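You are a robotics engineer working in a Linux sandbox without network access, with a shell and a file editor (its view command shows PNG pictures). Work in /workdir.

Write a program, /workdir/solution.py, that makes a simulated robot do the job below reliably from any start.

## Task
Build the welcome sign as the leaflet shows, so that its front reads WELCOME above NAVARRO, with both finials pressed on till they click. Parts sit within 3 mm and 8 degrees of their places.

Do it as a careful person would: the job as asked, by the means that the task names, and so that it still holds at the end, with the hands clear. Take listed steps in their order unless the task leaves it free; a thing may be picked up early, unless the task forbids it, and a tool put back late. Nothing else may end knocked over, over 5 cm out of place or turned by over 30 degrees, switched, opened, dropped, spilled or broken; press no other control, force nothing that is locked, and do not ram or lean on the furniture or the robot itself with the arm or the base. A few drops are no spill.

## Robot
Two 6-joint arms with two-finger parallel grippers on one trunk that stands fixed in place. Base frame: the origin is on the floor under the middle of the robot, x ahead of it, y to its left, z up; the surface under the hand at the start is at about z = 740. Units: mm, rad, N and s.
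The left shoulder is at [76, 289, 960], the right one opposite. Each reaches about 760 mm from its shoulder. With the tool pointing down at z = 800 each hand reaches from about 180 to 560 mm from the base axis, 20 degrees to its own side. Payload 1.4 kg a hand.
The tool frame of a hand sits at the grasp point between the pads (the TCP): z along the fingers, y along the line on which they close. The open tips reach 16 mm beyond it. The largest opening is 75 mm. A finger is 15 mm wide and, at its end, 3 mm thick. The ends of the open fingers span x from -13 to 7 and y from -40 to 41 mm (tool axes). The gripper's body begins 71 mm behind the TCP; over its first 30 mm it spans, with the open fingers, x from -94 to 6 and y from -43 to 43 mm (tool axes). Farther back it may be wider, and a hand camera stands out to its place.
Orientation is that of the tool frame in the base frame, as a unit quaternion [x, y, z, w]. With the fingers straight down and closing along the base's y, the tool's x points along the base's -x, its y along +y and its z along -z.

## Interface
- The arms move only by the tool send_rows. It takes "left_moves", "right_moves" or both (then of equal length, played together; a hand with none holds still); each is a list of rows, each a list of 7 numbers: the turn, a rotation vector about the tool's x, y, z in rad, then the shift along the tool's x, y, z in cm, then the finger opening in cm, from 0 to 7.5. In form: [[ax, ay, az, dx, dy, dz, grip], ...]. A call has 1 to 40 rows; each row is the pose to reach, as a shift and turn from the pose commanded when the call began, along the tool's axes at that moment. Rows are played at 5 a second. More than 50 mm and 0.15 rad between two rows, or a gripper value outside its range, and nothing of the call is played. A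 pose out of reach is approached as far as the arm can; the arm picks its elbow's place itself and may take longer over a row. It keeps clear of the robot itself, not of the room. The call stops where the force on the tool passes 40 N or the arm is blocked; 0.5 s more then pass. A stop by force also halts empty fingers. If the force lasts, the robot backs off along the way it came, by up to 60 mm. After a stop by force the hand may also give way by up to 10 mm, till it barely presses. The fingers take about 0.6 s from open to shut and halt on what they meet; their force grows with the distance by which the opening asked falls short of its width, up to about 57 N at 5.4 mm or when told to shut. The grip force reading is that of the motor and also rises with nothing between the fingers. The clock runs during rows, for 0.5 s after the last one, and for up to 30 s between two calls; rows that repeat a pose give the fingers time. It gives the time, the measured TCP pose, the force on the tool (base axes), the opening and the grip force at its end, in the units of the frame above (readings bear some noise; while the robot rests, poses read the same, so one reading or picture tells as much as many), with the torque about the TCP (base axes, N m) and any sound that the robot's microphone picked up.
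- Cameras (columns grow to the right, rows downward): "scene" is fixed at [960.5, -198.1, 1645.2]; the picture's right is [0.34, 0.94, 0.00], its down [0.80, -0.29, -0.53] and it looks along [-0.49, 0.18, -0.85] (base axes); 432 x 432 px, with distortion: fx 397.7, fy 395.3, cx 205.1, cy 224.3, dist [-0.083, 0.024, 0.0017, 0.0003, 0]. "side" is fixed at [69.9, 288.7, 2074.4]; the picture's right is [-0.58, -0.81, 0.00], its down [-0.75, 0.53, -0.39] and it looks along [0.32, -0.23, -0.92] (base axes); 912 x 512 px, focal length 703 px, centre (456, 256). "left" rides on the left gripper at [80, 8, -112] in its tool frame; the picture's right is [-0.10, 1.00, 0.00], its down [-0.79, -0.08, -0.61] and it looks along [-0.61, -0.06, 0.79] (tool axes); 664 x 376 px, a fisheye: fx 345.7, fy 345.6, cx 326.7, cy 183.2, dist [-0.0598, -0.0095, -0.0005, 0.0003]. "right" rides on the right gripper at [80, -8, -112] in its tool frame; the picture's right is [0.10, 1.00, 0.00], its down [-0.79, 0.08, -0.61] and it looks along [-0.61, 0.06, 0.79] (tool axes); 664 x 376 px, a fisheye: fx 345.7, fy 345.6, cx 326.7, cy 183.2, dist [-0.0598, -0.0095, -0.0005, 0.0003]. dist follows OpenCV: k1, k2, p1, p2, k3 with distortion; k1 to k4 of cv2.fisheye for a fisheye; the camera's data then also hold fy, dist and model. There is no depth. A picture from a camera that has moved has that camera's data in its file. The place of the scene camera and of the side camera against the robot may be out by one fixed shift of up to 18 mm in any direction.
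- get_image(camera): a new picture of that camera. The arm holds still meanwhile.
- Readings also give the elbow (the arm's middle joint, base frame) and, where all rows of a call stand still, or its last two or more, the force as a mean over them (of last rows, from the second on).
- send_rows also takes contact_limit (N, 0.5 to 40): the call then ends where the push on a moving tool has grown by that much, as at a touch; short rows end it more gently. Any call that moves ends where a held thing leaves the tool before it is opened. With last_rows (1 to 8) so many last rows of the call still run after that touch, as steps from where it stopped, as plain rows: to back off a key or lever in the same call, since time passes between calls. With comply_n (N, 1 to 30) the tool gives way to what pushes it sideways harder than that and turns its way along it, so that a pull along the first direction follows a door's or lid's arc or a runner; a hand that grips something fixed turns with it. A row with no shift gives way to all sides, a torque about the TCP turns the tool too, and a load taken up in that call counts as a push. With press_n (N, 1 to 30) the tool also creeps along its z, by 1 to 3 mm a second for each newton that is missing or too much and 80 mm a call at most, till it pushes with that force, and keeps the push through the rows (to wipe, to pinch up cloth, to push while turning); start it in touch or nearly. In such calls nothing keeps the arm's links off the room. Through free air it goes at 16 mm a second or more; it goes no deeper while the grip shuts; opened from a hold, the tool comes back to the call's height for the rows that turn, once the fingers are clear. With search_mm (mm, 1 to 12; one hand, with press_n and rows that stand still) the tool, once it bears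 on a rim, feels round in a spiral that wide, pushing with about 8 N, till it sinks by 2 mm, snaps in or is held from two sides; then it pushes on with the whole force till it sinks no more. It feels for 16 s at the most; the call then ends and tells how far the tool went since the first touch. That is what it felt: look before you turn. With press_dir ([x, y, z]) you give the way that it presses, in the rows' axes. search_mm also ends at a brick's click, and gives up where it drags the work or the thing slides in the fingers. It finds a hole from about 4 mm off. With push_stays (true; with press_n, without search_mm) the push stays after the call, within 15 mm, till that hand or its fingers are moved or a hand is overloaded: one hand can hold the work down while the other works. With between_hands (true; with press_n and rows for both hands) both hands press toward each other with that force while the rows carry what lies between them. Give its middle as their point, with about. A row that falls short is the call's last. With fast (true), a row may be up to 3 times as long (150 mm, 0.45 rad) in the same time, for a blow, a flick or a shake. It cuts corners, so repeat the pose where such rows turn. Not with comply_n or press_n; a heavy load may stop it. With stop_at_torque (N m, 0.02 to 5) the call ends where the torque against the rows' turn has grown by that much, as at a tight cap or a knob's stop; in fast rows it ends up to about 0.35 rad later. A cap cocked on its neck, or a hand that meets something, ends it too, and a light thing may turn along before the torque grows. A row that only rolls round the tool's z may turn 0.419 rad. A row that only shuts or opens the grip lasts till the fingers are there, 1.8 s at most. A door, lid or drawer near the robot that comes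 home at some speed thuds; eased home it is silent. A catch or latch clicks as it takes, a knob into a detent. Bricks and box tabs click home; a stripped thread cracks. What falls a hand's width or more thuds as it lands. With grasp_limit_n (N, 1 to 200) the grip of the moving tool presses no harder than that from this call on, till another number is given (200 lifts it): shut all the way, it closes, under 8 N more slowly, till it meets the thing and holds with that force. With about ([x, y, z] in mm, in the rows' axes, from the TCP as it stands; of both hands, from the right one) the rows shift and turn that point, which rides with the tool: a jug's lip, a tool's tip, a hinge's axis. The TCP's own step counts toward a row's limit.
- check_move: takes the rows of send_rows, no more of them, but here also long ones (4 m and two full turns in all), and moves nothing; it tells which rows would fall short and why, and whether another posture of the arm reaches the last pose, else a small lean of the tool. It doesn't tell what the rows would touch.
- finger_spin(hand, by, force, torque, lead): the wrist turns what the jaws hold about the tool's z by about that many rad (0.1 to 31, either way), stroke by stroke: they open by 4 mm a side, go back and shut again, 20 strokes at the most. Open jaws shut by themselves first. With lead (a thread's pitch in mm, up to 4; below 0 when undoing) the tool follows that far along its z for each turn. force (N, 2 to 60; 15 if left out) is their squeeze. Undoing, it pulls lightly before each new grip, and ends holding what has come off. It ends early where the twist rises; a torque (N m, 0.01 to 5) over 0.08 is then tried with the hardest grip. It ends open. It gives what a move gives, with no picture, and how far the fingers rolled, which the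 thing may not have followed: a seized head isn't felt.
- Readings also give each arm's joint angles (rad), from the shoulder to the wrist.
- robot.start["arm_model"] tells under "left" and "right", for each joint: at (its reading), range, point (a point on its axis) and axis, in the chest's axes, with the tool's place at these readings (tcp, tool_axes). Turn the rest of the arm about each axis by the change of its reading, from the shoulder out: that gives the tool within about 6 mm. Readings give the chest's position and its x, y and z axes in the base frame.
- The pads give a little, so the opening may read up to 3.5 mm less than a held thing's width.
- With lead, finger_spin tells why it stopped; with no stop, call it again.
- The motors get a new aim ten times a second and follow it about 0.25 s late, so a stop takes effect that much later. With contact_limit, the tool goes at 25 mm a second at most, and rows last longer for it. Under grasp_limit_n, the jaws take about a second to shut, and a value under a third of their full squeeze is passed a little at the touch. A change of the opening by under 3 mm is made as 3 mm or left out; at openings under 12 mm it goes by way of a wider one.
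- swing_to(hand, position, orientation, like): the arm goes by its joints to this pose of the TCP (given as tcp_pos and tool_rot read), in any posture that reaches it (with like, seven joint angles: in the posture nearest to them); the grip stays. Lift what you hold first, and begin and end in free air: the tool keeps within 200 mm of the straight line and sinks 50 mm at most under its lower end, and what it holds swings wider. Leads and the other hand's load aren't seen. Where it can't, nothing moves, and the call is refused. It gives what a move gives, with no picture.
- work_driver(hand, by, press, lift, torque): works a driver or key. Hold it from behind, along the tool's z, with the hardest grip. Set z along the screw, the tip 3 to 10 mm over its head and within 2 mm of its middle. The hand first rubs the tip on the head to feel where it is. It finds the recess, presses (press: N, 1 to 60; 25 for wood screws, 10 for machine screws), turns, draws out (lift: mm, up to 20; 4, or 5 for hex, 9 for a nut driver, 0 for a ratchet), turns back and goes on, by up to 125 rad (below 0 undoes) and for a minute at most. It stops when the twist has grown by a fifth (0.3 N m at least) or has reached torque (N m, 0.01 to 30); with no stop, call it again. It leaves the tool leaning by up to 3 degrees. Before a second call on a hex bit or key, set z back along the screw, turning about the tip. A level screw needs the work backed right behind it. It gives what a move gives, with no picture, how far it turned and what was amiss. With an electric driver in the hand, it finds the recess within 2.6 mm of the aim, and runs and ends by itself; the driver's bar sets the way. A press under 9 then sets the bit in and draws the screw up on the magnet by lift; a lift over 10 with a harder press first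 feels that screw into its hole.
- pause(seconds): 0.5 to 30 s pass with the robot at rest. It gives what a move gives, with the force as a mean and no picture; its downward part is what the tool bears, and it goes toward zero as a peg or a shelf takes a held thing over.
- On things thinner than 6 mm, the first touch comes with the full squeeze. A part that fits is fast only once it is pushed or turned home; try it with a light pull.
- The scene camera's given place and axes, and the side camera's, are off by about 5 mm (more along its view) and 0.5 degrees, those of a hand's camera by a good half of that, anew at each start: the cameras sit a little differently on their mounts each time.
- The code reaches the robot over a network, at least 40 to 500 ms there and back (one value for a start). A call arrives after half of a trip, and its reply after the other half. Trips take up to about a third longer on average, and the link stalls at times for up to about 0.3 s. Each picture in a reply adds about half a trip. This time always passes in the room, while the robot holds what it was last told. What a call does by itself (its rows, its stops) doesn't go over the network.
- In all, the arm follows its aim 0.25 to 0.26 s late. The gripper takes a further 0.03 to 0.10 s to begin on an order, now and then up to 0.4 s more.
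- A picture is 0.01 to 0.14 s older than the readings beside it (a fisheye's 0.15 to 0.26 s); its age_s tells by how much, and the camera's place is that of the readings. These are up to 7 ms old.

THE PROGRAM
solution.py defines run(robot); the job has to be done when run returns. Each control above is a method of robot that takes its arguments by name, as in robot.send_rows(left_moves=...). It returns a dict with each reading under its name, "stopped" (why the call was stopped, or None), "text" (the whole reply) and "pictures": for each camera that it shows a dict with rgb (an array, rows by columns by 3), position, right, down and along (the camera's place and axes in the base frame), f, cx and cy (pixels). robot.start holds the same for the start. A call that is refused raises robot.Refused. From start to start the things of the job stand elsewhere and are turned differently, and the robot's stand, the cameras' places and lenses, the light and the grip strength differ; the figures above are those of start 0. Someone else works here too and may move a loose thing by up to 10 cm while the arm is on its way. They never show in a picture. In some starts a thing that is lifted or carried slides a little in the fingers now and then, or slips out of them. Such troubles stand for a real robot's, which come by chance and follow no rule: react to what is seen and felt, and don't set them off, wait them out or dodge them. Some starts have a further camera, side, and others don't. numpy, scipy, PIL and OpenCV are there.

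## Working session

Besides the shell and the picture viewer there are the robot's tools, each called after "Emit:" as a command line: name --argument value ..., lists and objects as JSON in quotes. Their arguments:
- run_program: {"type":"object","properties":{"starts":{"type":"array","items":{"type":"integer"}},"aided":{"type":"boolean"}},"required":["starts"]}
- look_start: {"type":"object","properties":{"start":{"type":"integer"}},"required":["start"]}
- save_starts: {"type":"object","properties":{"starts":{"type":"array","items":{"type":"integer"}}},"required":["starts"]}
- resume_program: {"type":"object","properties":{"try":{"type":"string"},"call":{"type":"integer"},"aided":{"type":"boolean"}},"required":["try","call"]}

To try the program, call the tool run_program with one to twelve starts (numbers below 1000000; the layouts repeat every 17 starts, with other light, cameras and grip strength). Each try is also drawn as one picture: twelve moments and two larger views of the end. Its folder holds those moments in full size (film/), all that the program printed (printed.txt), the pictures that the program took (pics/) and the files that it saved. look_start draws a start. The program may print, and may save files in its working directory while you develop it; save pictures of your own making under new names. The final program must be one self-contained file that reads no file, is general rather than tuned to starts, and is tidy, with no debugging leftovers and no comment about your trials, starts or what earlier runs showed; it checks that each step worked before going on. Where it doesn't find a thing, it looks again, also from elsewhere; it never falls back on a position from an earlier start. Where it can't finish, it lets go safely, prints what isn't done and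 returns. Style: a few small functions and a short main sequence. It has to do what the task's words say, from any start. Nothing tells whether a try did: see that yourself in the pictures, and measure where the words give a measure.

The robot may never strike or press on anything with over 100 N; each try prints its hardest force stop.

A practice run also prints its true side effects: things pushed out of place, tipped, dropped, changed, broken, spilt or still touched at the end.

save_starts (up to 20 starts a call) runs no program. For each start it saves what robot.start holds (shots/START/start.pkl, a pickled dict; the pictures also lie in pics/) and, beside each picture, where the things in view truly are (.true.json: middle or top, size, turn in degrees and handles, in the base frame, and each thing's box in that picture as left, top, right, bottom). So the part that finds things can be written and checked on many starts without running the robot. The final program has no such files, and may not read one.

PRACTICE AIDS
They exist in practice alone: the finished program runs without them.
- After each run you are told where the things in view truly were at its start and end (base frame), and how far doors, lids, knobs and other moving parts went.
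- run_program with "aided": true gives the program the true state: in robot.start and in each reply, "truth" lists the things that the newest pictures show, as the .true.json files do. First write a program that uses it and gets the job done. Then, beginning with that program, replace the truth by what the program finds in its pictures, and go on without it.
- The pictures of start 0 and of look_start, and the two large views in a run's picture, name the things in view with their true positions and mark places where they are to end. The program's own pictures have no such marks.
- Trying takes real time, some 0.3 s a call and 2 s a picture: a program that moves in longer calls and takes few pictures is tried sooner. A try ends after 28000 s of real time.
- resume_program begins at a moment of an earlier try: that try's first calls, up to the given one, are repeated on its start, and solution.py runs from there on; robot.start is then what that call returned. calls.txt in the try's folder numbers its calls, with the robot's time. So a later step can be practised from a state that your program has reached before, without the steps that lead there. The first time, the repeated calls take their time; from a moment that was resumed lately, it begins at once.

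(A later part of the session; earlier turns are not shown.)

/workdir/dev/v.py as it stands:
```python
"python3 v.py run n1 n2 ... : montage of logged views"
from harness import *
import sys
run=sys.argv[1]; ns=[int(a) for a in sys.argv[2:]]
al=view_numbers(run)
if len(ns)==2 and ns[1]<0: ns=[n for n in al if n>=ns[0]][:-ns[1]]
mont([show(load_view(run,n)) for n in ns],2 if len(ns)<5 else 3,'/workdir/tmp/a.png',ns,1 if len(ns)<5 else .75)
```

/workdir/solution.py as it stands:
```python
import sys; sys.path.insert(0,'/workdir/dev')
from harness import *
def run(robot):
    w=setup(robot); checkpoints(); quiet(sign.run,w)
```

Emit:
run_program --starts '[72,83,85]'

```text
start 72: the program ran to its end; ended at 1749 s after 703 calls; force stops 0; side effects: none; picture: runs/044_start72/film.png
truly, at the start (base frame, mm): sign base middle [425.0, -18.0, 753.0], turned -93.0 degrees; sign post middle [585.0, 338.0, 808.0], turned -86.0 degrees; sign post middle [590.0, 268.0, 808.0], turned -86.0 degrees; letter rail middle [297.0, -21.0, 751.0], turned -94.0 degrees; letter block middle [304.0, -343.0, 763.0], turned -89.0 degrees; letter block middle [485.0, 238.0, 763.0], turned -127.0 degrees; letter block middle [225.0, -257.0, 763.0], turned -74.0 degrees; letter block middle [380.0, 276.0, 763.0], turned -86.0 degrees; letter block middle [557.0, -255.0, 763.0], turned -88.0 degrees; letter block middle [440.0, 224.0, 763.0], turned -78.0 degrees; letter block middle [430.0, -245.0, 763.0], turned -109.0 degrees; letter block middle [426.0, 348.0, 763.0], turned -118.0 degrees; letter block middle [479.0, -278.0, 763.0], turned -80.0 degrees; letter block middle [271.0, 289.0, 763.0], turned -83.0 degrees; letter block middle [554.0, 184.0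, 763.0], turned -67.0 degrees; letter block middle [445.0, -329.0, 763.0], turned -94.0 degrees
truly, at the end (base frame, mm): sign base middle [422.0, -18.0, 753.0], turned -93.0 degrees; sign post middle [463.0, 130.0, 808.0], turned -93.0 degrees; sign post middle [449.0, -170.0, 808.0], turned 88.0 degrees; letter rail middle [456.0, -19.0, 843.0], turned -93.0 degrees; letter block middle [461.0, 95.0, 865.0], turned -93.0 degrees; letter block middle [459.0, 57.0, 865.0], turned -93.0 degrees; letter block middle [457.0, 19.0, 865.0], turned -93.0 degrees; letter block middle [455.0, -19.0, 865.0], turned -93.0 degrees; letter block middle [383.0, -131.0, 777.0], turned -93.0 degrees; letter block middle [453.0, -95.0, 865.0], turned -93.0 degrees; letter block middle [450.0, -134.0, 865.0], turned -92.0 degrees; letter block middle [393.0, 97.0, 777.0], turned -92.0 degrees; letter block middle [388.0, -17.0, 777.0], turned -94.0 degrees; letter block middle [390.0, 21.0, 777.0], turned -93.0 degrees; letter block middle [392.0, 59.0, 777.0], turned -93.0 degrees; letter block middle [385.0, -92.0, 777.0], turned -93.0 degrees
[380 906s] TROUBLE the finial has slid in the fingers
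[399 962s] TROUBLE the finial is not where it was
[458 1100s] TROUBLE the finial has slid in the fingers
[475 1145s] TROUBLE the finial is not where it was
[699 1733s]    reads letter E E 0.51
The sign is built.

start 83: the program ran to its end; ended at 1264 s after 564 calls; force stops 0; side effects: none; picture: runs/044_start83/film.png
truly, at the start (base frame, mm): sign base middle [524.0, -51.0, 753.0], turned -70.0 degrees; sign post middle [629.0, 274.0, 808.0], turned -96.0 degrees; sign post middle [622.0, 205.0, 808.0], turned -96.0 degrees; letter rail middle [315.0, -64.0, 751.0], turned -79.0 degrees; letter block middle [346.0, -342.0, 763.0], turned -127.0 degrees; letter block middle [343.0, 250.0, 763.0], turned -84.0 degrees; letter block middle [289.0, -330.0, 763.0], turned -99.0 degrees; letter block middle [322.0, 179.0, 763.0], turned -85.0 degrees; letter block middle [507.0, -265.0, 763.0], turned -72.0 degrees; letter block middle [473.0, 168.0, 763.0], turned -62.0 degrees; letter block middle [514.0, -373.0, 763.0], turned -75.0 degrees; letter block middle [437.0, 380.0, 763.0], turned -84.0 degrees; letter block middle [416.0, -334.0, 763.0], turned -119.0 degrees; letter block middle [405.0, 250.0, 763.0], turned -121.0 degrees; letter block middle [517.0, 216.0, 763.0], turned -66.0 degrees; letter block middle [380.0, -269.0, 763.0], turned -69.0 degrees
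truly, at the end (base frame, mm): sign base middle [442.0, -34.0, 753.0], turned -91.0 degrees; sign post middle [474.0, -185.0, 808.0], turned 179.0 degrees; sign post middle [478.0, 115.0, 808.0], turned 179.0 degrees; letter rail middle [476.0, -34.0, 843.0], turned -91.0 degrees; letter block middle [477.0, 79.0, 865.0], turned -91.0 degrees; letter block middle [476.0, 41.0, 865.0], turned -91.0 degrees; letter block middle [476.0, 3.0, 865.0], turned -91.0 degrees; letter block middle [475.0, -35.0, 865.0], turned -92.0 degrees; letter block middle [407.0, -148.0, 777.0], turned -91.0 degrees; letter block middle [475.0, -110.0, 865.0], turned -91.0 degrees; letter block middle [474.0, -149.0, 865.0], turned -91.0 degrees; letter block middle [410.0, 80.0, 777.0], turned -92.0 degrees; letter block middle [408.0, -34.0, 777.0], turned -92.0 degrees; letter block middle [409.0, 5.0, 777.0], turned -91.0 degrees; letter block middle [409.0, 42.0, 777.0], turned -91.0 degrees; letter block middle [407.0, -110.0, 777.0], turned -92.0 degrees
[384 829s] TROUBLE the letter W is not where it was
[560 1250s]    reads letter W W 0.44
The sign is built.

start 85: the program ran to its end; ended at 1316 s after 511 calls; force stops 0; side effects: none; picture: runs/044_start85/film.png
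truly, at the start (base frame, mm): sign base middle [576.0, 4.0, 753.0], turned -97.0 degrees; sign post middle [619.0, 319.0, 808.0], turned -104.0 degrees; sign post middle [602.0, 251.0, 808.0], turned -104.0 degrees; letter rail middle [365.0, -38.0, 751.0], turned -82.0 degrees; letter block middle [603.0, -322.0, 763.0], turned -83.0 degrees; letter block middle [514.0, 339.0, 763.0], turned -91.0 degrees; letter block middle [373.0, -401.0, 763.0], turned -73.0 degrees; letter block middle [320.0, 264.0, 763.0], turned -58.0 degrees; letter block middle [454.0, -175.0, 763.0], turned -63.0 degrees; letter block middle [503.0, 218.0, 763.0], turned -69.0 degrees; letter block middle [463.0, -269.0, 763.0], turned -80.0 degrees; letter block middle [464.0, 428.0, 763.0], turned -89.0 degrees; letter block middle [513.0, -247.0, 763.0], turned -61.0 degrees; letter block middle [375.0, 314.0, 763.0], turned -112.0 degrees; letter block middle [495.0, 284.0, 763.0], turned -103.0 degrees; letter block middle [583.0, -238.0, 763.0], turned -108.0 degrees
truly, at the end (base frame, mm): sign base middle [450.0, -2.0, 753.0], turned -80.0 degrees; sign post middle [510.0, -143.0, 808.0], turned 100.0 degrees; sign post middle [457.0, 152.0, 808.0], turned -80.0 degrees; letter rail middle [483.0, 5.0, 843.0], turned -80.0 degrees; letter block middle [463.0, 117.0, 865.0], turned -80.0 degrees; letter block middle [470.0, 80.0, 865.0], turned -80.0 degrees; letter block middle [476.0, 42.0, 865.0], turned -81.0 degrees; letter block middle [483.0, 5.0, 865.0], turned -80.0 degrees; letter block middle [437.0, -120.0, 777.0], turned -79.0 degrees; letter block middle [497.0, -70.0, 865.0], turned -80.0 degrees; letter block middle [504.0, -107.0, 865.0], turned -79.0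 degrees; letter block middle [397.0, 105.0, 777.0], turned -81.0 degrees; letter block middle [417.0, -7.0, 777.0], turned -81.0 degrees; letter block middle [411.0, 30.0, 777.0], turned -80.0 degrees; letter block middle [404.0, 67.0, 777.0], turned -82.0 degrees; letter block middle [430.0, -82.0, 777.0], turned -81.0 degrees
[507 1300s]    reads letter C C 0.55
The sign is built.
```

```bash
cd /workdir/dev; cp ../tmp/final_042.py ../solution.py; grep -E 'sight (rail|letter E)|take letter' ../runs/044_start85/log.txt | tail -42 | cut -c1-120; echo; grep -n -B9 -A3 'TROUBLE' ../runs/044_start72/log.txt | cut -c1-130; grep -B5 -A10 TROUBLE ../runs/044_start83/log.txt | cut -c1-130
```

```text
[393 970s]    sight letter E [ 0.19  0.68 -0.72 -0.26  0.01 -0.03] 0.85 48
[393 970s]    sight rail [-0.1   0.17  0.03  0.33  0.05  0.64] 0.78 555
[395 975s]    sight letter E [ 0.11  0.21 -0.24 -0.22 -0.03 -0.  ] 0.86 49
[395 975s]    sight rail [ 0.02 -0.51  0.11  0.37  0.04 -0.08] 0.76 560
[400 990s]    sight rail [-1.99 -0.48  0.06  0.45 -0.03 -0.23] 0.80 535
[400 990s]    sight letter E [ 0.42  0.05  0.02  0.12  0.08 -0.21] 1.00 52
[400 990s] take letter L right [ 364.8 -402.2  740. ]/-71.9/0.1 lean 24.94 final True
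[411 1020s]    sight rail [ 1.45 -0.29  1.37 -0.29  0.1  -0.47] 0.66 571
[413 1025s]    sight rail [-0.52  0.12  1.56 -0.17  0.11  0.04] 0.66 568
[418 1041s]    sight rail [-0.98 -0.22  1.01  0.62  0.05  0.38] 0.73 551
[418 1041s] take letter C left [314.6 270.9 739.7]/-56.4/0.1 lean 24.96 final True
[428 1072s]    sight rail [ 1.42 -0.37  1.1   0.4  -0.07  0.03] 0.73 612
[430 1077s]    sight rail [-0.72 -0.31  1.22  0.33 -0.02  0.08] 0.71 614
[435 1092s]    sight rail [ 0.78 -0.82  0.31  0.41 -0.17 -0.14] 0.80 575
[435 1092s] take letter O right [ 492.4 -351.8  739.9]/-49.9/0.1 lean 24.90 final True
[445 1120s]    sight rail [-0.36 -1.03  0.72  0.69  0.02 -0.05] 0.66 636
[447 1125s]    sight rail [-0.37 -1.25  1.02  0.47 -0.03 -0.07] 0.64 642
[449 1129s]    sight rail [ 1.15 -0.09  1.03  0.57 -0.04 -0.11] 0.63 638
[454 1145s]    sight rail [ 0.25 -1.35  0.63  0.32 -0.1   0.23] 0.70 594
[454 1145s] take letter M left [496.6 220.2 739.9]/-69.1/0.2 lean 37.49 final False
[469 1188s] take letter M right [321.5  99.3 739.9]/-65.7/0.0 lean 25.00 final True
[479 1216s]    sight rail [ 1.04 -0.45  0.23  0.64 -0.02 -0.03] 0.66 653
[481 1221s]    sight rail [-0.57 -0.86  0.44  0.54 -0.08 -0.07] 0.64 647
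[486 1236s]    sight rail [-1.82 -0.8   0.04  0.63 -0.12  0.17] 0.73 596
[486 1236s] take letter E right [ 451.7 -267.2  739.9]/-80.8/0.1 lean 24.89 final True
[489 1245s]    sight letter E [ 1.51  4.6  -0.35  1.25 -0.47  0.07] 0.87 70
[493 1253s]    sight letter E [ 0.2   0.35  0.15 -1.64  0.01 -0.01] 0.80 46
[495 1258s]    sight letter E [-0.58  1.25 -1.29 -0.87  0.34 -0.17] 0.83 46
[495 1258s]    sight rail [ 0.65 -0.69 -0.48  0.6  -0.05  0.02] 0.70 581
[497 1263s]    sight letter E [-0.11 -0.01 -0.12 -0.18 -0.1  -0.  ] 0.83 47
[497 1263s]    sight rail [-0.68 -1.23 -0.1   0.47 -0.18 -0.02] 0.64 569
[502 1279s]    sight rail [ 0.2  -0.96 -0.18  0.66 -0.26 -0.01] 0.74 562
[502 1279s]    sight letter E [ 0.03 -0.15  0.25  0.72  0.04  0.13] 0.98 52
[507 1300s]    sight rail [ 0.41  1.32  0.11  0.48 -0.25  0.06] 0.79 678
[507 1300s]    sight rail [-0.37 -0.74  0.15  0.46 -0.27  0.  ] 0.80 686
[507 1300s]    sight letter E [-0.05  0.23 -0.18  0.35  0.06  0.16] 0.87 55
[507 1300s]    sight rail [-0.45 -0.69  0.14  0.47 -0.26 -0.01] 0.80 694
[507 1300s]    sight rail [-0.33 -0.66  0.04  0.44 -0.26  0.01] 0.80 678
[507 1300s]    sight letter E [-0.49  0.3  -0.06  0.14  0.4   0.45] 0.92 63
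[507 1300s]    sight rail [-0.42 -0.64  0.07  0.41 -0.23 -0.03] 0.81 685
[507 1300s]    sight rail [-0.36 -0.76  0.15  0.46 -0.27  0.04] 0.81 678
[507 1300s]    sight rail [-0.45 -0.67  0.11  0.46 -0.26 -0.01] 0.79 689

341-[369] send_rows stopped=None {'heard': 'snap'}
342-[369 880s]    pressed 20 [ 0.31  0.39 -2.69] [-2.7, 0.5, 17.3] snap
343-[372 887s] == advance 8
344-[372 887s] take finial right [ 541.7 -157.4  739.9]/0.1/0.1 lean 20.01 final True
345-[375 899s]    settled [ 0.57  0.61 -0.93] [-0.    0.02 -0.27  0.14  0.    0.1 ]
346-[376 899s]    sight finial [ 2.58  2.74 -2.63  0.07 -0.05  0.13] 0.73 52
347-[377 903s]    at grip [ 0.38  1.33 -0.18 -0.24 -0.04  0.05]
348-[378 904s]    gripped 23.40 [ 0.4   0.63 -0.7  -0.16 -0.12  0.03]
349-[380 906s]    sight finial [ 0.51 16.32  7.45 42.24 -0.49 -0.2 ] 0.78 36
350:[380 906s] TROUBLE the finial has slid in the fingers
351-[383 918s]    sight finial [ 0.   -0.13  0.53 -0.04 -0.    0.  ] 0.82 38
352-[384 922s]    settled [0.33 0.36 4.28] [ 0.03  0.1  -0.27  0.02  0.01 -0.03]
353-[385 925s]    settled [0.29 0.26 0.69] [ 0.03 -0.23 -0.27  0.25  0.1   0.03]
354-[386 928s]    sunk 0.75
355-[395 948s]    sight base [ 0.16  1.09  1.95 -0.1  -0.14  0.49] 0.73 463
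356-[395 948s] == advance 8
357-[395 948s] take finial right [ 549.3 -142.8  740. ]/3.7/0.0 lean 25.00 final True
358-[397 959s]    settled [-1.23 -1.23 -5.21] [ 0.05 -0.24 -0.36  0.31  0.09 -0.11]
359-[398 962s]    settled [-0.89 -1.02 -1.63] [-0.   -0.04  0.03 -0.03  0.06 -0.12]
360-[399 962s]    sight finial [ 0.48 -3.32 -0.34 -0.02  0.    0.03] 0.17 54
361-[399 962s] lost finial [ 549.3 -142.8  740. ]/3.7/0.0
362:[399 962s] TROUBLE the finial is not where it was
363-[405 975s]    sight base [ 0.35 -0.14 -0.37  0.16  0.07 -0.01] 0.73 466
364-[413 986s]    sight base [ 3.8  -2.14 -4.35 -0.   -0.36 -0.19] 0.87 464
365-[413 986s] stray [ 550. -148.  751.]
--
393-[447 1074s]    sunk 0.26
394-[450 1080s] == advance 8
395-[450 1080s] take finial right [ 428.2 -340.2  740. ]/-154.4/0.0 lean 20.00 final True
396-[452 1090s]    settled [-2.84 -0.63 -0.55] [-0.09  0.02 -0.04 -0.49  0.27  0.06]
397-[453 1093s]    settled [ 0.26 -0.16  0.  ] [-0.08 -0.08  0.2  -0.38  0.08 -0.05]
398-[454 1093s]    sight finial [-0.79  0.35 -1.6   0.01  0.02 -0.08] 0.58 53
399-[455 1096s]    at grip [ 0.08  0.62 -0.52  0.19 -0.09 -0.16]
400-[456 1098s]    gripped 22.80 [ 0.5  -0.55  0.26  0.29 -0.15 -0.18]
401-[458 1100s]    sight finial [ 0.07 12.86  3.84 32.25 -0.    0.  ] 0.73 37
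402:[458 1100s] TROUBLE the finial has slid in the fingers
403-[461 1106s]    sight finial [ 0.09 -0.1   0.22  0.29 -0.03 -0.  ] 0.77 35
404-[462 1110s]    settled [0.41 0.68 1.83] [-0.1  -0.06  0.17 -0.39  0.08 -0.04]
405-[463 1112s]    sunk 0.09
406-[472 1132s]    sight base [-3.93  1.83 -0.6   0.04  0.08  0.17] 0.73 478
407-[472 1132s] == advance 8
408-[472 1132s] take finial right [ 417.8 -318.7  740. ]/-165.6/0.0 lean 15.00 final True
409-[474 1145s]    settled [-0.18 -0.75 -0.67] [-0.04 -0.13 -0.07  0.06  0.13 -0.01]
410-[475 1145s]    sight finial [11.44  1.14 -0.03 -0.03  0.08 -0.84] 0.32 53
411-[475 1145s] lost finial [ 417.8 -318.7  740. ]/-165.6/0.0
412:[475 1145s] TROUBLE the finial is not where it was
413-[481 1158s]    sight base [-0.17  0.12 -0.66  0.09  0.09  0.01] 0.72 466
414-[489 1170s]    sight base [ 3.87 -4.6  -5.79 -0.27 -0.32 -0.07] 0.88 430
415-[489 1170s] stray [ 404. -338.  751.]
[381 821s] == advance 7
[381 821s] take letter W right [ 337.7 -326.1  739.6]/-119.3/0.1 lean 35.05 final True
[383 829s]    settled [-0.58  0.13  0.27] [-0.03  0.05 -0.16 -0.01  0.07  0.01]
[384 829s]    sight letter W [ 5.46 15.88  0.57  0.04 -0.2  -5.94] 0.75 60
[384 829s] lost letter W [ 348.9 -338.6  740.2]/-125.3/0.2
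[384 829s] TROUBLE the letter W is not where it was
[390 839s]    sight base [-1.87 -0.39  0.72  0.04  0.24  0.  ] 0.77 451
[398 850s]    sight base [ 2.7  -5.65 -1.03 -0.32 -0.03 -0.09] 0.82 600
[398 850s] stray [ 348. -338.  751.]
[404 858s]    seen letter [ 346.  -337.1  739.6]/-126.3/0.9 0.89
[404 858s]    seen letter [ 366.6 -313.9  756.3]/-0.7/90.4 0.54
[404 858s]    seen letter [ 349.2 -337.4  737.2]/-126.1/1.8 0.85
[404 858s] found letter [ 346.  -337.1  739.6]/-126.3/0.9 0.89
[404 858s] == advance 7
[404 858s] take letter W right [ 346.  -337.1  739.6]/-126.3/0.9 lean 34.51 final True
[406 867s]    settled [-0.41 -0.08 -0.84] [ 0.03  0.03 -0.28  0.34 -0.01  0.09]
```

```bash
cd /workdir/dev; python3 v.py 044_start72 376 380 383 399 454 458 461 475; sed -n 365,393p ../runs/044_start72/log.txt | cut -c1-130;  sed -n 415,470p ../runs/044_start72/log.txt | cut -c1-130
```

```text
[413 986s] stray [ 550. -148.  751.]
[419 997s]    seen finial [ 550.7 -137.2  750.2]/-178.7/85.9 0.75
[419 997s]    seen finial [ 551.7 -136.4  747.6]/-177.1/89.1 0.76
[419 997s] found finial [ 551.7 -136.4  747.6]/-177.1/89.1 0.76
[419 997s] == advance 8
[419 997s] take finial right [ 551.7 -136.4  747.6]/-72.3/89.1 lean 0.89 final False
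[421 1010s]    settled [ 0.8  -0.17  1.03] [-0.04 -0.04  0.27 -0.14 -0.   -0.03]
[422 1010s]    sight finial [ 1.02 -2.23 -2.15  1.92 -0.04 -0.07] 0.83 58
[423 1014s]    at grip [ 0.16  0.59 -0.84  0.35 -0.1   0.01]
[424 1016s]    gripped 23.10 [ 0.64  0.79 -1.13  0.19 -0.1   0.01]
[426 1018s]    sight finial [-0.91 -0.45 -1.15 -0.17  0.6   0.  ] 0.60 40
[426 1018s]    to [ 462.  -334.8  750.8]/-104.5/86.0
[428 1021s]    sight finial [ 0.51  0.02 -0.05 -0.04 -0.86 -0.  ] 0.66 41
[429 1025s]    settled [1.56 0.05 0.62] [-0.07 -0.22  0.47 -0.36  0.   -0.03]
[430 1028s]    sunk 3.96
[431 1031s]    sunk 0.30
[434 1038s] == advance 8
[434 1038s] take finial right [ 456.4 -333.8  750.8]/-104.5/86.0 lean 33.50 final False
[436 1045s]    settled [-0.39  0.15 -2.  ] [-0.09 -0.09  0.14 -0.16  0.15 -0.11]
[437 1045s]    sight finial [ 3.94 -1.99 -2.39 -1.89  3.16  0.05] 0.80 59
[438 1049s]    at grip [-0.11 -0.57  1.17  0.03 -0.05  0.15]
[439 1050s]    gripped 23.40 [-0.14 -0.18  0.66  0.1  -0.13  0.17]
[441 1052s]    sight finial [-0.73 -0.15  0.02  0.02 -0.13 -0.  ] 0.89 45
[441 1052s]    to [ 430.7 -340.   740. ]/25.6/0.0
[443 1061s]    sight finial [-0.6  -0.01  0.02  0.1  -0.72 -0.  ] 0.79 43
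[444 1065s]    settled [ 2.7  -0.39  1.78] [-0.06  0.07  0.14 -0.23  0.03 -0.07]
[445 1068s]    settled [0.79 0.04 0.96] [-0.07  0.07  0.01 -0.48  0.17 -0.09]
[446 1071s]    sunk 3.19
[447 1074s]    sunk 0.26
[489 1170s] stray [ 404. -338.  751.]
[495 1179s]    seen finial [ 400.8 -338.8  739.9]/-179.8/0.8 0.44
[495 1179s]    seen finial [ 406.7 -312.3  750.4]/-10.0/86.2 0.71
[495 1179s]    seen finial [ 407.  -312.5  748.4]/-9.6/88.9 0.54
[495 1179s] found finial [ 406.7 -312.3  750.4]/-10.0/86.2 0.71
[495 1179s] == advance 8
[495 1179s] take finial right [ 406.7 -312.3  750.4]/-100.0/86.2 lean 33.68 final False
[497 1192s]    settled [-0.76  1.05 -1.62] [-0.09 -0.05 -0.07  0.03  0.09 -0.11]
[498 1192s]    sight finial [ 2.04 -0.31 -2.1   0.23  0.   -0.02] 0.90 59
[499 1195s]    at grip [-0.16  0.55 -0.24  0.11 -0.03  0.08]
[500 1197s]    gripped 23.40 [-0.07  0.42 -0.06  0.12 -0.03  0.08]
[502 1199s]    sight finial [ 0.95  0.07  0.23  0.28 -1.47 -0.01] 0.89 45
[502 1199s]    to [ 429.  -350.9  740. ]/28.4/0.0
[504 1208s]    sight finial [-0.85  0.13 -0.74  0.1   5.71 -0.04] 0.71 45
[505 1212s]    settled [ 2.32 -1.03  1.42] [ 0.02 -0.04  0.14 -0.22 -0.05 -0.04]
[506 1215s]    settled [ 0.92 -0.32  0.93] [-0.04 -0.05 -0.18  0.04  0.14 -0.26]
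[507 1218s]    sunk 3.16
[508 1221s]    sunk 0.53
[511 1227s] == advance 8
[511 1227s] take finial right [ 427.  -351.1  740. ]/-166.6/0.0 lean 20.00 final True
[513 1238s]    settled [-0.32 -0.65 -0.6 ] [-0.05 -0.11 -0.23  0.01  0.15 -0.14]
[514 1238s]    sight finial [-1.24 -1.77 -1.32  0.    0.02 -0.11] 0.53 53
[515 1241s]    at grip [ 0.43 -1.06  0.87  0.18 -0.19 -0.16]
[516 1243s]    gripped 23.10 [ 0.65 -0.8   0.8   0.12 -0.28 -0.15]
[518 1245s]    sight finial [-0.1   2.66 -0.93  4.29 -0.24  0.01] 0.46 37
[520 1252s]    sight finial [ 1.42 -0.92  1.37  0.05 -1.69  0.03] 0.89 36
[520 1252s]    sight rail [-2.74  2.6  -3.65  0.2  -0.52 -0.13] 0.92 449
[520 1252s]    miss [ 8.84 -3.12 16.28  0.19 -1.11 -0.09]
[521 1256s]    settled [-0.31 -0.21 -0.25] [-0.08 -0.04 -0.23  0.02  0.08 -0.1 ]
[522 1256s]    sight finial [ 0.03 -0.09  0.03  0.03 -0.14  0.  ] 0.89 36
[522 1256s]    sight rail [-0.27  0.13 -3.31  0.14 -0.55 -0.11] 0.94 450
[522 1256s]    miss [-0.65 -0.09 -0.23  0.16 -0.02 -0.  ]
[523 1260s]    peck [0. 0. 0. 0.] [5.83 5.83]
[524 1263s]    seated? [-0.83 -0.33  2.32 -0.02  0.03  0.3 ]
[527 1269s] == advance 7
[527 1269s] take finial right [ 450.5 -168.8  852.1]/-71.4/0.0 lean 8.00 final False
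[529 1274s]    settled [-0.01  0.38 -1.19] [-0.08  0.   -0.27  0.12  0.09 -0.22]
[530 1274s]    sight rail [-0.25  0.45 -3.12  0.33 -0.28  0.15] 0.86 518
[530 1274s]    sight finial [-0.44  0.12  1.03 -0.01 -0.    0.01] 0.65 52
[530 1274s]    sits finial [-0.44  0.12  1.03 -0.01 -0.    0.01]
[531 1278s]    at grip [-0.46 -0.66  0.11  0.04 -0.06  0.06]
[532 1280s]    gripped 23.80 [-0.47 -0.35  0.12  0.04 -0.06  0.06]
[533 1283s]    pressed 12 [-0.71  1.28 -2.16] [2.9, 1.2, 12.8] 
[534] send_rows stopped=None {'heard': 'snap'}
[534 1285s]    pressed 20 [-0.32  0.2  -4.34] [-0.4, -0.2, 18.6] snap
[537 1292s] == advance 7
[537 1292s] take letter W right [ 301.1 -343.3  739.9]/-87.6/0.2 lean 14.92 final True
[539 1300s]    settled [ 1.02 -0.39  0.33] [-0.    0.03 -0.14 -0.03 -0.1   0.06]
[540 1300s]    sight letter W [-0.1   2.93 -1.12  0.84 -0.42 -0.73] 0.90 70
[541 1304s]    at grip [ 1.36  0.53 -0.51  0.07  0.1  -0.19]
[542 1306s]    gripped 31.00 [ 1.35  0.81 -0.51  0.07  0.1  -0.19]
[544 1308s]    sight letter W [ 0.57  1.59 -2.75 -2.04 -0.06  0.01] 0.92 48
[544 1308s]    to [ 305.4 -206.9  739.9]/-147.0/0.0
[546 1313s]    sight letter W [-0.49 -0.76  1.1   0.45  0.03 -0.01] 0.94 48
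[547 1317s]    settled [-1.2  -0.95 -1.17] [-0.05  0.14 -0.31  0.04 -0.05 -0.03]
[548 1320s]    sunk 2.29
```

View /workdir/tmp/a.png

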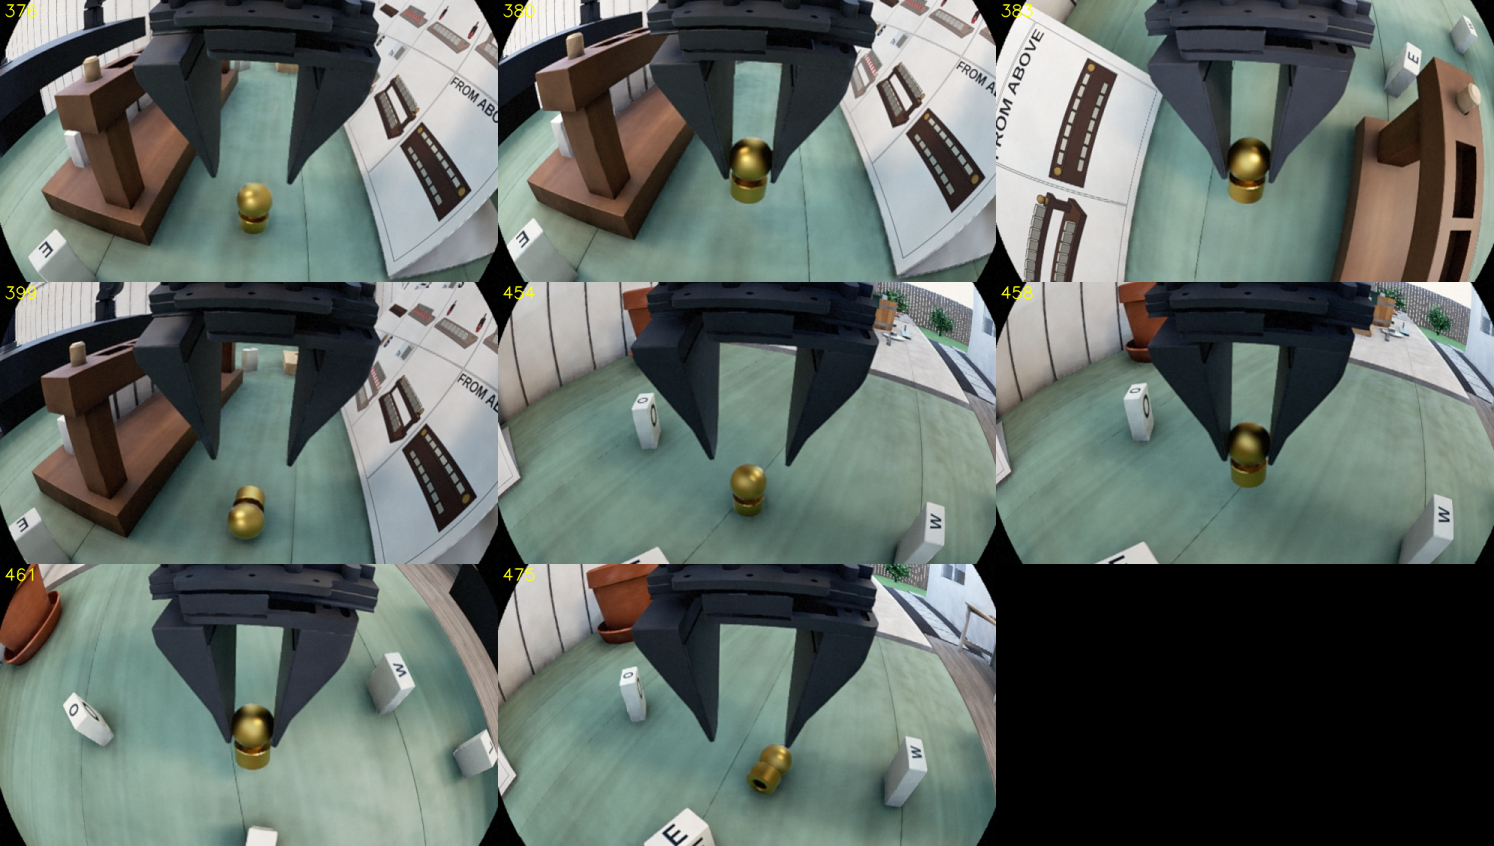

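```bash
cd /workdir; cmp solution.py tmp/final_042.py && echo same_as_042; wc -l solution.py dev/final_solution.py; ls src; ls runs | tail -5; diff tmp/final_042.py dev/final_solution.py
```

```text
same_as_042
  2030 solution.py
  2038 dev/final_solution.py
  4068 total
10_geometry.py
20_parts.py
30_vision.py
33_read.py
35_find.py
40_arm.py
45_calibrate.py
50_scene.py
60_plan.py
70_moves.py
80_main.py
043_start87
043_start88
044_start72
044_start83
044_start85
1109a1110,1112
> BODY_POINTS = np.vstack([skin([-44, 0, -110], np.array([53, 50, 41]), 18), skin([-44, 0, -185], np.full(3, 33), 22)])
> 
> 
1117,1118c1120
<     return np.vstack([rings, skin(np.array([-44, 0, -110]), np.array([53, 50, 41]), 18),
<                       skin(np.array([-44, 0, -185]), np.full(3, 33), 22)])
---
>     return np.vstack([rings, BODY_POINTS])
1228a1231,1235
>     def room_for_body(self, arm, tool, part):
>         """How far the gripper's body and the camera stay from all parts but this one."""
>         points = apply(tool, np.vstack([BODY_POINTS, apply(arm.mount, CAMERA_POINTS)]))
>         return min(distances(points, other).min() for other in self.others(part))
> 
1517c1524,1525
<         return 6 * ramp(room, 12, 2) + 25 * ramp(self.scene.hidden(arm, hover, self.part, where), 0.6, 0.9)
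---
>         return (6 * ramp(room, 12, 2) + 14 * ramp(self.scene.room_for_body(arm, tool, self.part), 26, 4)
>                 + 25 * ramp(self.scene.hidden(arm, hover, self.part, where), 0.6, 0.9))
1573,1576c1581,1584
<         for where in places[usable[np.argsort(far[usable])[:300]]]:
<             hover = hover_over(part.shape, where, where @ inv(part.local))
<             if room_to_set_down(scene, arm, where) > 3 and scene.hidden(arm, hover, part, where) < 0.3:
<                 return where
---
>         for room, i in itertools.product((25, 3), usable[np.argsort(far[usable])[:300]]):
>             if scene.room_for_body(arm, tools[i], part) > room and room_to_set_down(scene, arm, places[i]) > 3:
>                 if scene.hidden(arm, hover_over(part.shape, places[i], tools[i]), part, places[i]) < 0.3:
>                     return places[i]
```

```bash
cd /workdir; grep -n "def sight_held" -A95 dev/final_solution.py; cat dev/t59.py
```

```text
1618:def sight_held(scene, arm, view):
1619-    """Corrects the held part's pose in the hand, where it may have slid or turned; False if it is not seen there."""
1620-    slides = [view.tool @ shift(*PAD) @ turn(y=angle) @ shift(*[0, 0, slide] - PAD) @ arm.held.local
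1621-              for angle in (0, 12, -12, 24, -24, 36, -36) for slide in (0, 8)]
1622-    return sight(scene, view, arm.held, (2, 0.5, 2, 0.6, 2.5, 0.6), (), view.tool[:3, :3], slides[1:], 0.64)
1623-
1624-
1625-def check_hold(scene, arm, view):
1626-    """Raises Trouble unless the view shows the held part much as it was taken."""
1627-    seen = sight_held(scene, arm, view)
1628-    slide = step_of(shift(*-PAD) @ arm.held.local @ arm.hold.grip @ shift(*PAD))
1629-    if not seen or np.linalg.norm(slide[:3]) > 9 or np.linalg.norm(slide[3:]) > 15:
1630-        raise Trouble(f"the {arm.held} has slid in the fingers")
1631-
1632-
1633-def reads_right(view, block, others=()):
1634-    """Whether the view bears out a block's letter. If not, what it shows outweighs what was read before."""
1635-    scores = letter_scores(view, block.pose, others)
1636-    right = scores[list(GLYPHS).index(block.letter)] > max(scores.max() - 0.2, -0.1)
1637-    block.scores = block.scores + (1 if right else 10) * scores
1638-    return right
1639-
1640-
1641-def sight_host(scene, view, host, *left_out):
1642-    """Corrects the pose of the sign, going by its base or by the rail on it."""
1643-    base, local = scene.base, host.local
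1644-    base.put(level(base.pose, TABLE + 26))
1645-    if not sight(scene, view, host, (3, 3, 2, 0.4, 0.4, 1), scene.riders(host, *left_out), guesses=slots_off(host)):
1646-        raise Trouble(f"the {host} is not where it was")
1647-    if host is not base:
1648-        base.put(host.pose @ inv(local))
1649-        host.local = local
1650-
1651-
1652-def find_again(scene, view, part):
1653-    """Makes sure of a part, and of a block's letter, from close by."""
1654-    if part is scene.base:
1655-        return sight_host(scene, view, part)
1656-    if part.host:
1657-        return check_seat(scene, view, part, 8)
1658-    slant = 0.5 if tilt(part.pose) < 3 else 2
1659-    before, doubt = part.middle, (4, 4, 2, slant, slant, 2 if part.shape is RAIL else 7)
1660-    if not sight(scene, view, part, doubt, guesses=slots_off(part), sure=0.75) or np.linalg.norm(part.middle - before) > 14:
1661-        scene.forget(part)
1662-        raise Trouble(f"the {part} is not where it was")
1663-    if part.shape is BLOCK:
1664-        letter, scores = part.letter, np.array([letter_scores(view, part.pose @ flip, scene.others(part)) for flip in FLIPS])
1665-        if scores.max() > max(scores[0].max(), 0) + 0.2 or scores[0].max() < -0.2:
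1666-            scene.forget(part)
1667-            raise Trouble(f"the {part} is the other way round")
1668-        part.scores = part.scores + scores[0]
1669-        scene.name_letters()
1670-        if part.letter != letter:
1671-            raise Trouble(f"the {letter} reads {part.letter} from close by")
1672-    scene.review(view, part)
1673-
1674-
1675-def take(scene, arm, part, hold, start):
1676-    """Grips the part where it stands; start is its pose as the hold counts it."""
1677-    part.put(start, part.host)
1678-    scene.tried.append((arm, hold))
1679-    arm.grip = hold.opening
1680-    travel(scene, arm, hover_over(part.shape, part.pose, part.pose @ hold.grip))
1681-    arm.settle(arm.goal)
1682-    find_again(scene, arm.look(), part)
1683-    grip = part.pose @ hold.grip
1684-    if np.linalg.norm((grip - start @ hold.grip)[:3, 3]) > 16 or scene.room_for_hand(arm, grip, hold.opening, [part]) < -2:
1685-        raise Trouble(f"the {part} has to be taken another way")
1686-    pinch = part.shape in (BASE, RAIL)
1687-    arm.feel((shift(z=10) @ grip, NO_FORCE, row_count(arm.goal, grip, 20)), (grip, DOWN * 2 * pinch, 3),
1688-             calm=5 + 3 * pinch, shake=0.5)
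1689-    if np.linalg.norm((arm.pose - grip)[:3, 3]) < 9:
1690-        arm.set_grip(0)
1691-    if abs(arm.opening + 1 - hold.width) > 2.5:
1692-        if part is not scene.base and not part.host:
1693-            scene.forget(part)
1694-        raise Trouble(f"the fingers did not close on the {part}")
1695-    part.put(arm.pose @ nudge(step_of(inv(arm.pose) @ grip) * [1, 0, 1, 0, 1, 0]) @ inv(hold.grip), arm)
1696-    arm.held, arm.hold, arm.width = part, hold, arm.opening
1697-
1698-
1699-def pick_up(scene, route):
1700-    """Takes and lifts a part, and returns a view of it in the hand."""
1701-    take(scene, route.arm, route.part, route.hold, route.start)
1702-    route.arm.move(shift(z=30) @ route.arm.goal, 12)
1703-    return route.arm.look()
1704-
1705-
1706-def let_go(arm, spare, host=None):
1707-    """Takes the strain out of the arm, opens the fingers by a little and draws them off upward."""
1708-    part = arm.held
1709-    arm.feel((arm.pose, NO_FORCE, 2), shake=0.4, calm=3)
1710-    part.put(part.pose, host)
1711-    arm.held = None
1712-    arm.set_grip(arm.opening + spare)
1713-    arm.move(shift(z=hover_over(part.shape, part.pose, arm.goal)[2, 3] - arm.goal[2, 3] + 8) @ arm.goal, 10)
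import glob,re,numpy as np
for f in sorted(glob.glob('/workdir/runs/0[23][0-9]_start*/log.txt')):
    L=open(f).read().splitlines(); held=None; out=[]
    for l in L:
        m=re.match(r'\[(\d+) (\d+)s\]',l)
        if not m: continue
        t=int(m.group(2))
        if ' take ' in l: name=l.split('take ')[1].split(' left')[0].split(' right')[0]; held=None
        if 'gripped' in l: held=name; t0=t; k=0
        if 'seated?' in l or '== adv' in l or 'DEV' in l: held=None
        if held and 'left the tool' in l and 'TROUBLE' in l: out.append(f'{held} OUT +{t-t0}s'); held=None
        if held and f'sight {held} [' in l:
            v=np.array(re.search(r'sight [^\[]*\[([^\]]*)\]',l).group(1).split(),float); k+=1
            if held!='base' and (np.linalg.norm(v[:3])>(4.5 if k==1 else 2.5) or (np.linalg.norm(v[3:])>6 and held!='finial')): out.append(f'{held} +{t-t0}s k{k} {v[:3].round(0)} {np.linalg.norm(v[3:]):.0f}deg')
    if out: print(f.split('/')[3],'; '.join(out))
```

```bash
cd /workdir; grep -n "^def sight(" -B2 -A45 dev/final_solution.py; grep -n "finial" runs/044_start72/log.txt | sed -n 1,200p | cut -c1-220 | tail -70
```

```text
1239-
1240-
1241:def sight(scene, view, part, doubt, riders=(), axes=np.eye(3), guesses=(), sure=0.88):
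1242-    """Corrects a part's pose from a view of it and of its riders; False if the view does not show it there.
1243-
1244-    Unless the fit is sure, the further guesses are tried too, and one that is clearly better is taken.
1245-    """
1246-    shape, others = together(part, riders), scene.others(part, *riders)
1247-    near, far = (Fit([view], shape, part.pose, np.multiply(doubt, times), others, axes) for times in (1, 2.5))
1248-    best = far if far.share > near.share + 0.07 else near
1249-    if not best.good(sure, 18):
1250-        fits = (Fit([view], shape, guess, np.multiply(doubt, 2), others, axes) for guess in guesses)
1251-        better = [fit for fit in fits
1252-                  if fit.good(max(best.share + 0.05, 0.6 if riders else 0.68), 18) and fit.met > 1.1 * best.met]
1253-        best = max(better, key=lambda fit: fit.met, default=best)
1254-    seen = best.good(shape.least - 0.1, 18)
1255-    if seen:
1256-        part.put(best.pose, part.host)
1257-    return seen
1258-
1259-
1260-def slots_off(part):
1261-    """The poses of a part with slots that differ from the known one by whole slots, and so look much like it."""
1262-    return [part.pose @ shift(PITCH * i) for i in (-3, -2, -1, 1, 2, 3) if part.shape.holes]
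1263-
1264-
1265-def way_over(arm, goal, height):
1266-    """Joint angles, row by row, that take the tool up to a height, across, and down to the goal."""
1267-    stops = [arm.goal, *(shift(z=max(height - M[2, 3], 0)) @ M for M in (arm.goal, goal)), goal]
1268-    corners = np.array([arm.joints(stop) for stop in stops])
1269-    lengths = [max(np.linalg.norm(a[:3, 3] - b[:3, 3]) / pace, np.abs(qa - qb).max() / 7) + 1e-3
1270-               for a, b, qa, qb, pace in zip(stops, stops[1:], corners, corners[1:], (25, 42, 25))]
1271-    along = eased(int(1.5 * sum(lengths)) + 1) * sum(lengths)
1272-    return np.array([np.interp(along, np.cumsum([0] + lengths), joint) for joint in corners.T]).T
1273-
1274-
1275-def travel(scene, arm, goal):
1276-    """Takes the hand to a pose by the lowest way that clears everything, with the other hand at rest."""
1277-    for other in scene.arms:
1278-        if other is not arm and goal is not arm.rest and other.goal is not other.rest:
1279-            travel(scene, other, other.rest)
1280-    opening = arm.opening if arm.held else max(arm.opening, arm.grip)
1281-    ends = [(M[:3, 3], scene.room_for_hand(arm, M, opening) - 3) for M in (arm.goal, goal)]
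1282-    best = (-np.inf, None)
1283-    for height in np.arange(min(arm.goal[2, 3], goal[2, 3]), 1060, 25):
1284-        angles = way_over(arm, goal, height)
1285-        tools = [arm.tool_at(q) for q in np.vstack([angles, (angles[1:] + angles[:-1]) / 2])]
1286-        spare = min(scene.room_for_hand(arm, tool, opening)
35:[80 126s]    seen finial [ 497.  -352.1  740. ]/179.9/0.0 0.70
36:[80 126s] found finial [ 497.  -352.1  740. ]/179.9/0.0 0.70
37:[80 126s]    seen finial [ 541.7 -157.4  739.9]/-89.9/0.1 0.85
38:[80 126s] found finial [ 541.7 -157.4  739.9]/-89.9/0.1 0.85
174:[197 441s] lost finial [ 497.  -352.1  740. ]/179.9/0.0
192:[224 492s]    seen finial [ 454.5 -417.1  739.9]/-170.1/0.2 0.77
193:[224 492s]    seen finial [ 453.2 -419.9  736.2]/-170.8/6.1 0.51
194:[224 492s] found finial [ 454.5 -417.1  739.9]/-170.1/0.2 0.77
304:[328 770s] take finial right [ 454.5 -417.1  739.9]/-170.1/0.2 lean 19.88 final True
306:[332 786s]    sight finial [-0.74 -1.88 -2.    0.01 -0.03  0.34] 0.62 52
309:[336 793s]    sight finial [ 0.57  1.21 -0.34  0.83 -0.23 -0.  ] 0.53 38
311:[338 798s]    sight finial [ 0.21  0.46 -0.04  0.54 -0.28  0.  ] 0.76 38
315:[343 811s] take finial left [ 303.2 -179.   740. ]/-141.9/0.0 lean 20.00 final True
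319:[349 834s]    sight finial [ 1.75  5.99  2.89  0.   -0.05  0.23] 0.83 54
322:[353 841s]    sight finial [ 0.31 -1.3   0.22 -0.93 -0.2   0.01] 0.82 38
323:[355 847s]    sight finial [ 0.13  0.19 -0.19  0.08 -0.14  0.  ] 0.87 38
327:[357 851s]    sight finial [ 0.2   0.54 -0.07  1.06 -0.42  0.01] 0.79 38
333:[362 865s] take finial left [465.3 133.3 852.3]/-112.4/0.0 lean 8.00 final False
336:[365 870s]    sight finial [-0.19  0.7   0.81  0.47  0.97 -0.02] 0.68 53
337:[365 870s]    sits finial [-0.19  0.7   0.81  0.47  0.97 -0.02]
344:[372 887s] take finial right [ 541.7 -157.4  739.9]/0.1/0.1 lean 20.01 final True
346:[376 899s]    sight finial [ 2.58  2.74 -2.63  0.07 -0.05  0.13] 0.73 52
349:[380 906s]    sight finial [ 0.51 16.32  7.45 42.24 -0.49 -0.2 ] 0.78 36
350:[380 906s] TROUBLE the finial has slid in the fingers
351:[383 918s]    sight finial [ 0.   -0.13  0.53 -0.04 -0.    0.  ] 0.82 38
357:[395 948s] take finial right [ 549.3 -142.8  740. ]/3.7/0.0 lean 25.00 final True
360:[399 962s]    sight finial [ 0.48 -3.32 -0.34 -0.02  0.    0.03] 0.17 54
361:[399 962s] lost finial [ 549.3 -142.8  740. ]/3.7/0.0
362:[399 962s] TROUBLE the finial is not where it was
366:[419 997s]    seen finial [ 550.7 -137.2  750.2]/-178.7/85.9 0.75
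367:[419 997s]    seen finial [ 551.7 -136.4  747.6]/-177.1/89.1 0.76
368:[419 997s] found finial [ 551.7 -136.4  747.6]/-177.1/89.1 0.76
370:[419 997s] take finial right [ 551.7 -136.4  747.6]/-72.3/89.1 lean 0.89 final False
372:[422 1010s]    sight finial [ 1.02 -2.23 -2.15  1.92 -0.04 -0.07] 0.83 58
375:[426 1018s]    sight finial [-0.91 -0.45 -1.15 -0.17  0.6   0.  ] 0.60 40
377:[428 1021s]    sight finial [ 0.51  0.02 -0.05 -0.04 -0.86 -0.  ] 0.66 41
382:[434 1038s] take finial right [ 456.4 -333.8  750.8]/-104.5/86.0 lean 33.50 final False
384:[437 1045s]    sight finial [ 3.94 -1.99 -2.39 -1.89  3.16  0.05] 0.80 59
387:[441 1052s]    sight finial [-0.73 -0.15  0.02  0.02 -0.13 -0.  ] 0.89 45
389:[443 1061s]    sight finial [-0.6  -0.01  0.02  0.1  -0.72 -0.  ] 0.79 43
395:[450 1080s] take finial right [ 428.2 -340.2  740. ]/-154.4/0.0 lean 20.00 final True
398:[454 1093s]    sight finial [-0.79  0.35 -1.6   0.01  0.02 -0.08] 0.58 53
401:[458 1100s]    sight finial [ 0.07 12.86  3.84 32.25 -0.    0.  ] 0.73 37
402:[458 1100s] TROUBLE the finial has slid in the fingers
403:[461 1106s]    sight finial [ 0.09 -0.1   0.22  0.29 -0.03 -0.  ] 0.77 35
408:[472 1132s] take finial right [ 417.8 -318.7  740. ]/-165.6/0.0 lean 15.00 final True
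410:[475 1145s]    sight finial [11.44  1.14 -0.03 -0.03  0.08 -0.84] 0.32 53
411:[475 1145s] lost finial [ 417.8 -318.7  740. ]/-165.6/0.0
412:[475 1145s] TROUBLE the finial is not where it was
416:[495 1179s]    seen finial [ 400.8 -338.8  739.9]/-179.8/0.8 0.44
417:[495 1179s]    seen finial [ 406.7 -312.3  750.4]/-10.0/86.2 0.71
418:[495 1179s]    seen finial [ 407.  -312.5  748.4]/-9.6/88.9 0.54
419:[495 1179s] found finial [ 406.7 -312.3  750.4]/-10.0/86.2 0.71
421:[495 1179s] take finial right [ 406.7 -312.3  750.4]/-100.0/86.2 lean 33.68 final False
423:[498 1192s]    sight finial [ 2.04 -0.31 -2.1   0.23  0.   -0.02] 0.90 59
426:[502 1199s]    sight finial [ 0.95  0.07  0.23  0.28 -1.47 -0.01] 0.89 45
428:[504 1208s]    sight finial [-0.85  0.13 -0.74  0.1   5.71 -0.04] 0.71 45
434:[511 1227s] take finial right [ 427.  -351.1  740. ]/-166.6/0.0 lean 20.00 final True
436:[514 1238s]    sight finial [-1.24 -1.77 -1.32  0.    0.02 -0.11] 0.53 53
439:[518 1245s]    sight finial [-0.1   2.66 -0.93  4.29 -0.24  0.01] 0.46 37
440:[520 1252s]    sight finial [ 1.42 -0.92  1.37  0.05 -1.69  0.03] 0.89 36
444:[522 1256s]    sight finial [ 0.03 -0.09  0.03  0.03 -0.14  0.  ] 0.89 36
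450:[527 1269s] take finial right [ 450.5 -168.8  852.1]/-71.4/0.0 lean 8.00 final False
453:[530 1274s]    sight finial [-0.44  0.12  1.03 -0.01 -0.    0.01] 0.65 52
454:[530 1274s]    sits finial [-0.44  0.12  1.03 -0.01 -0.    0.01]
```

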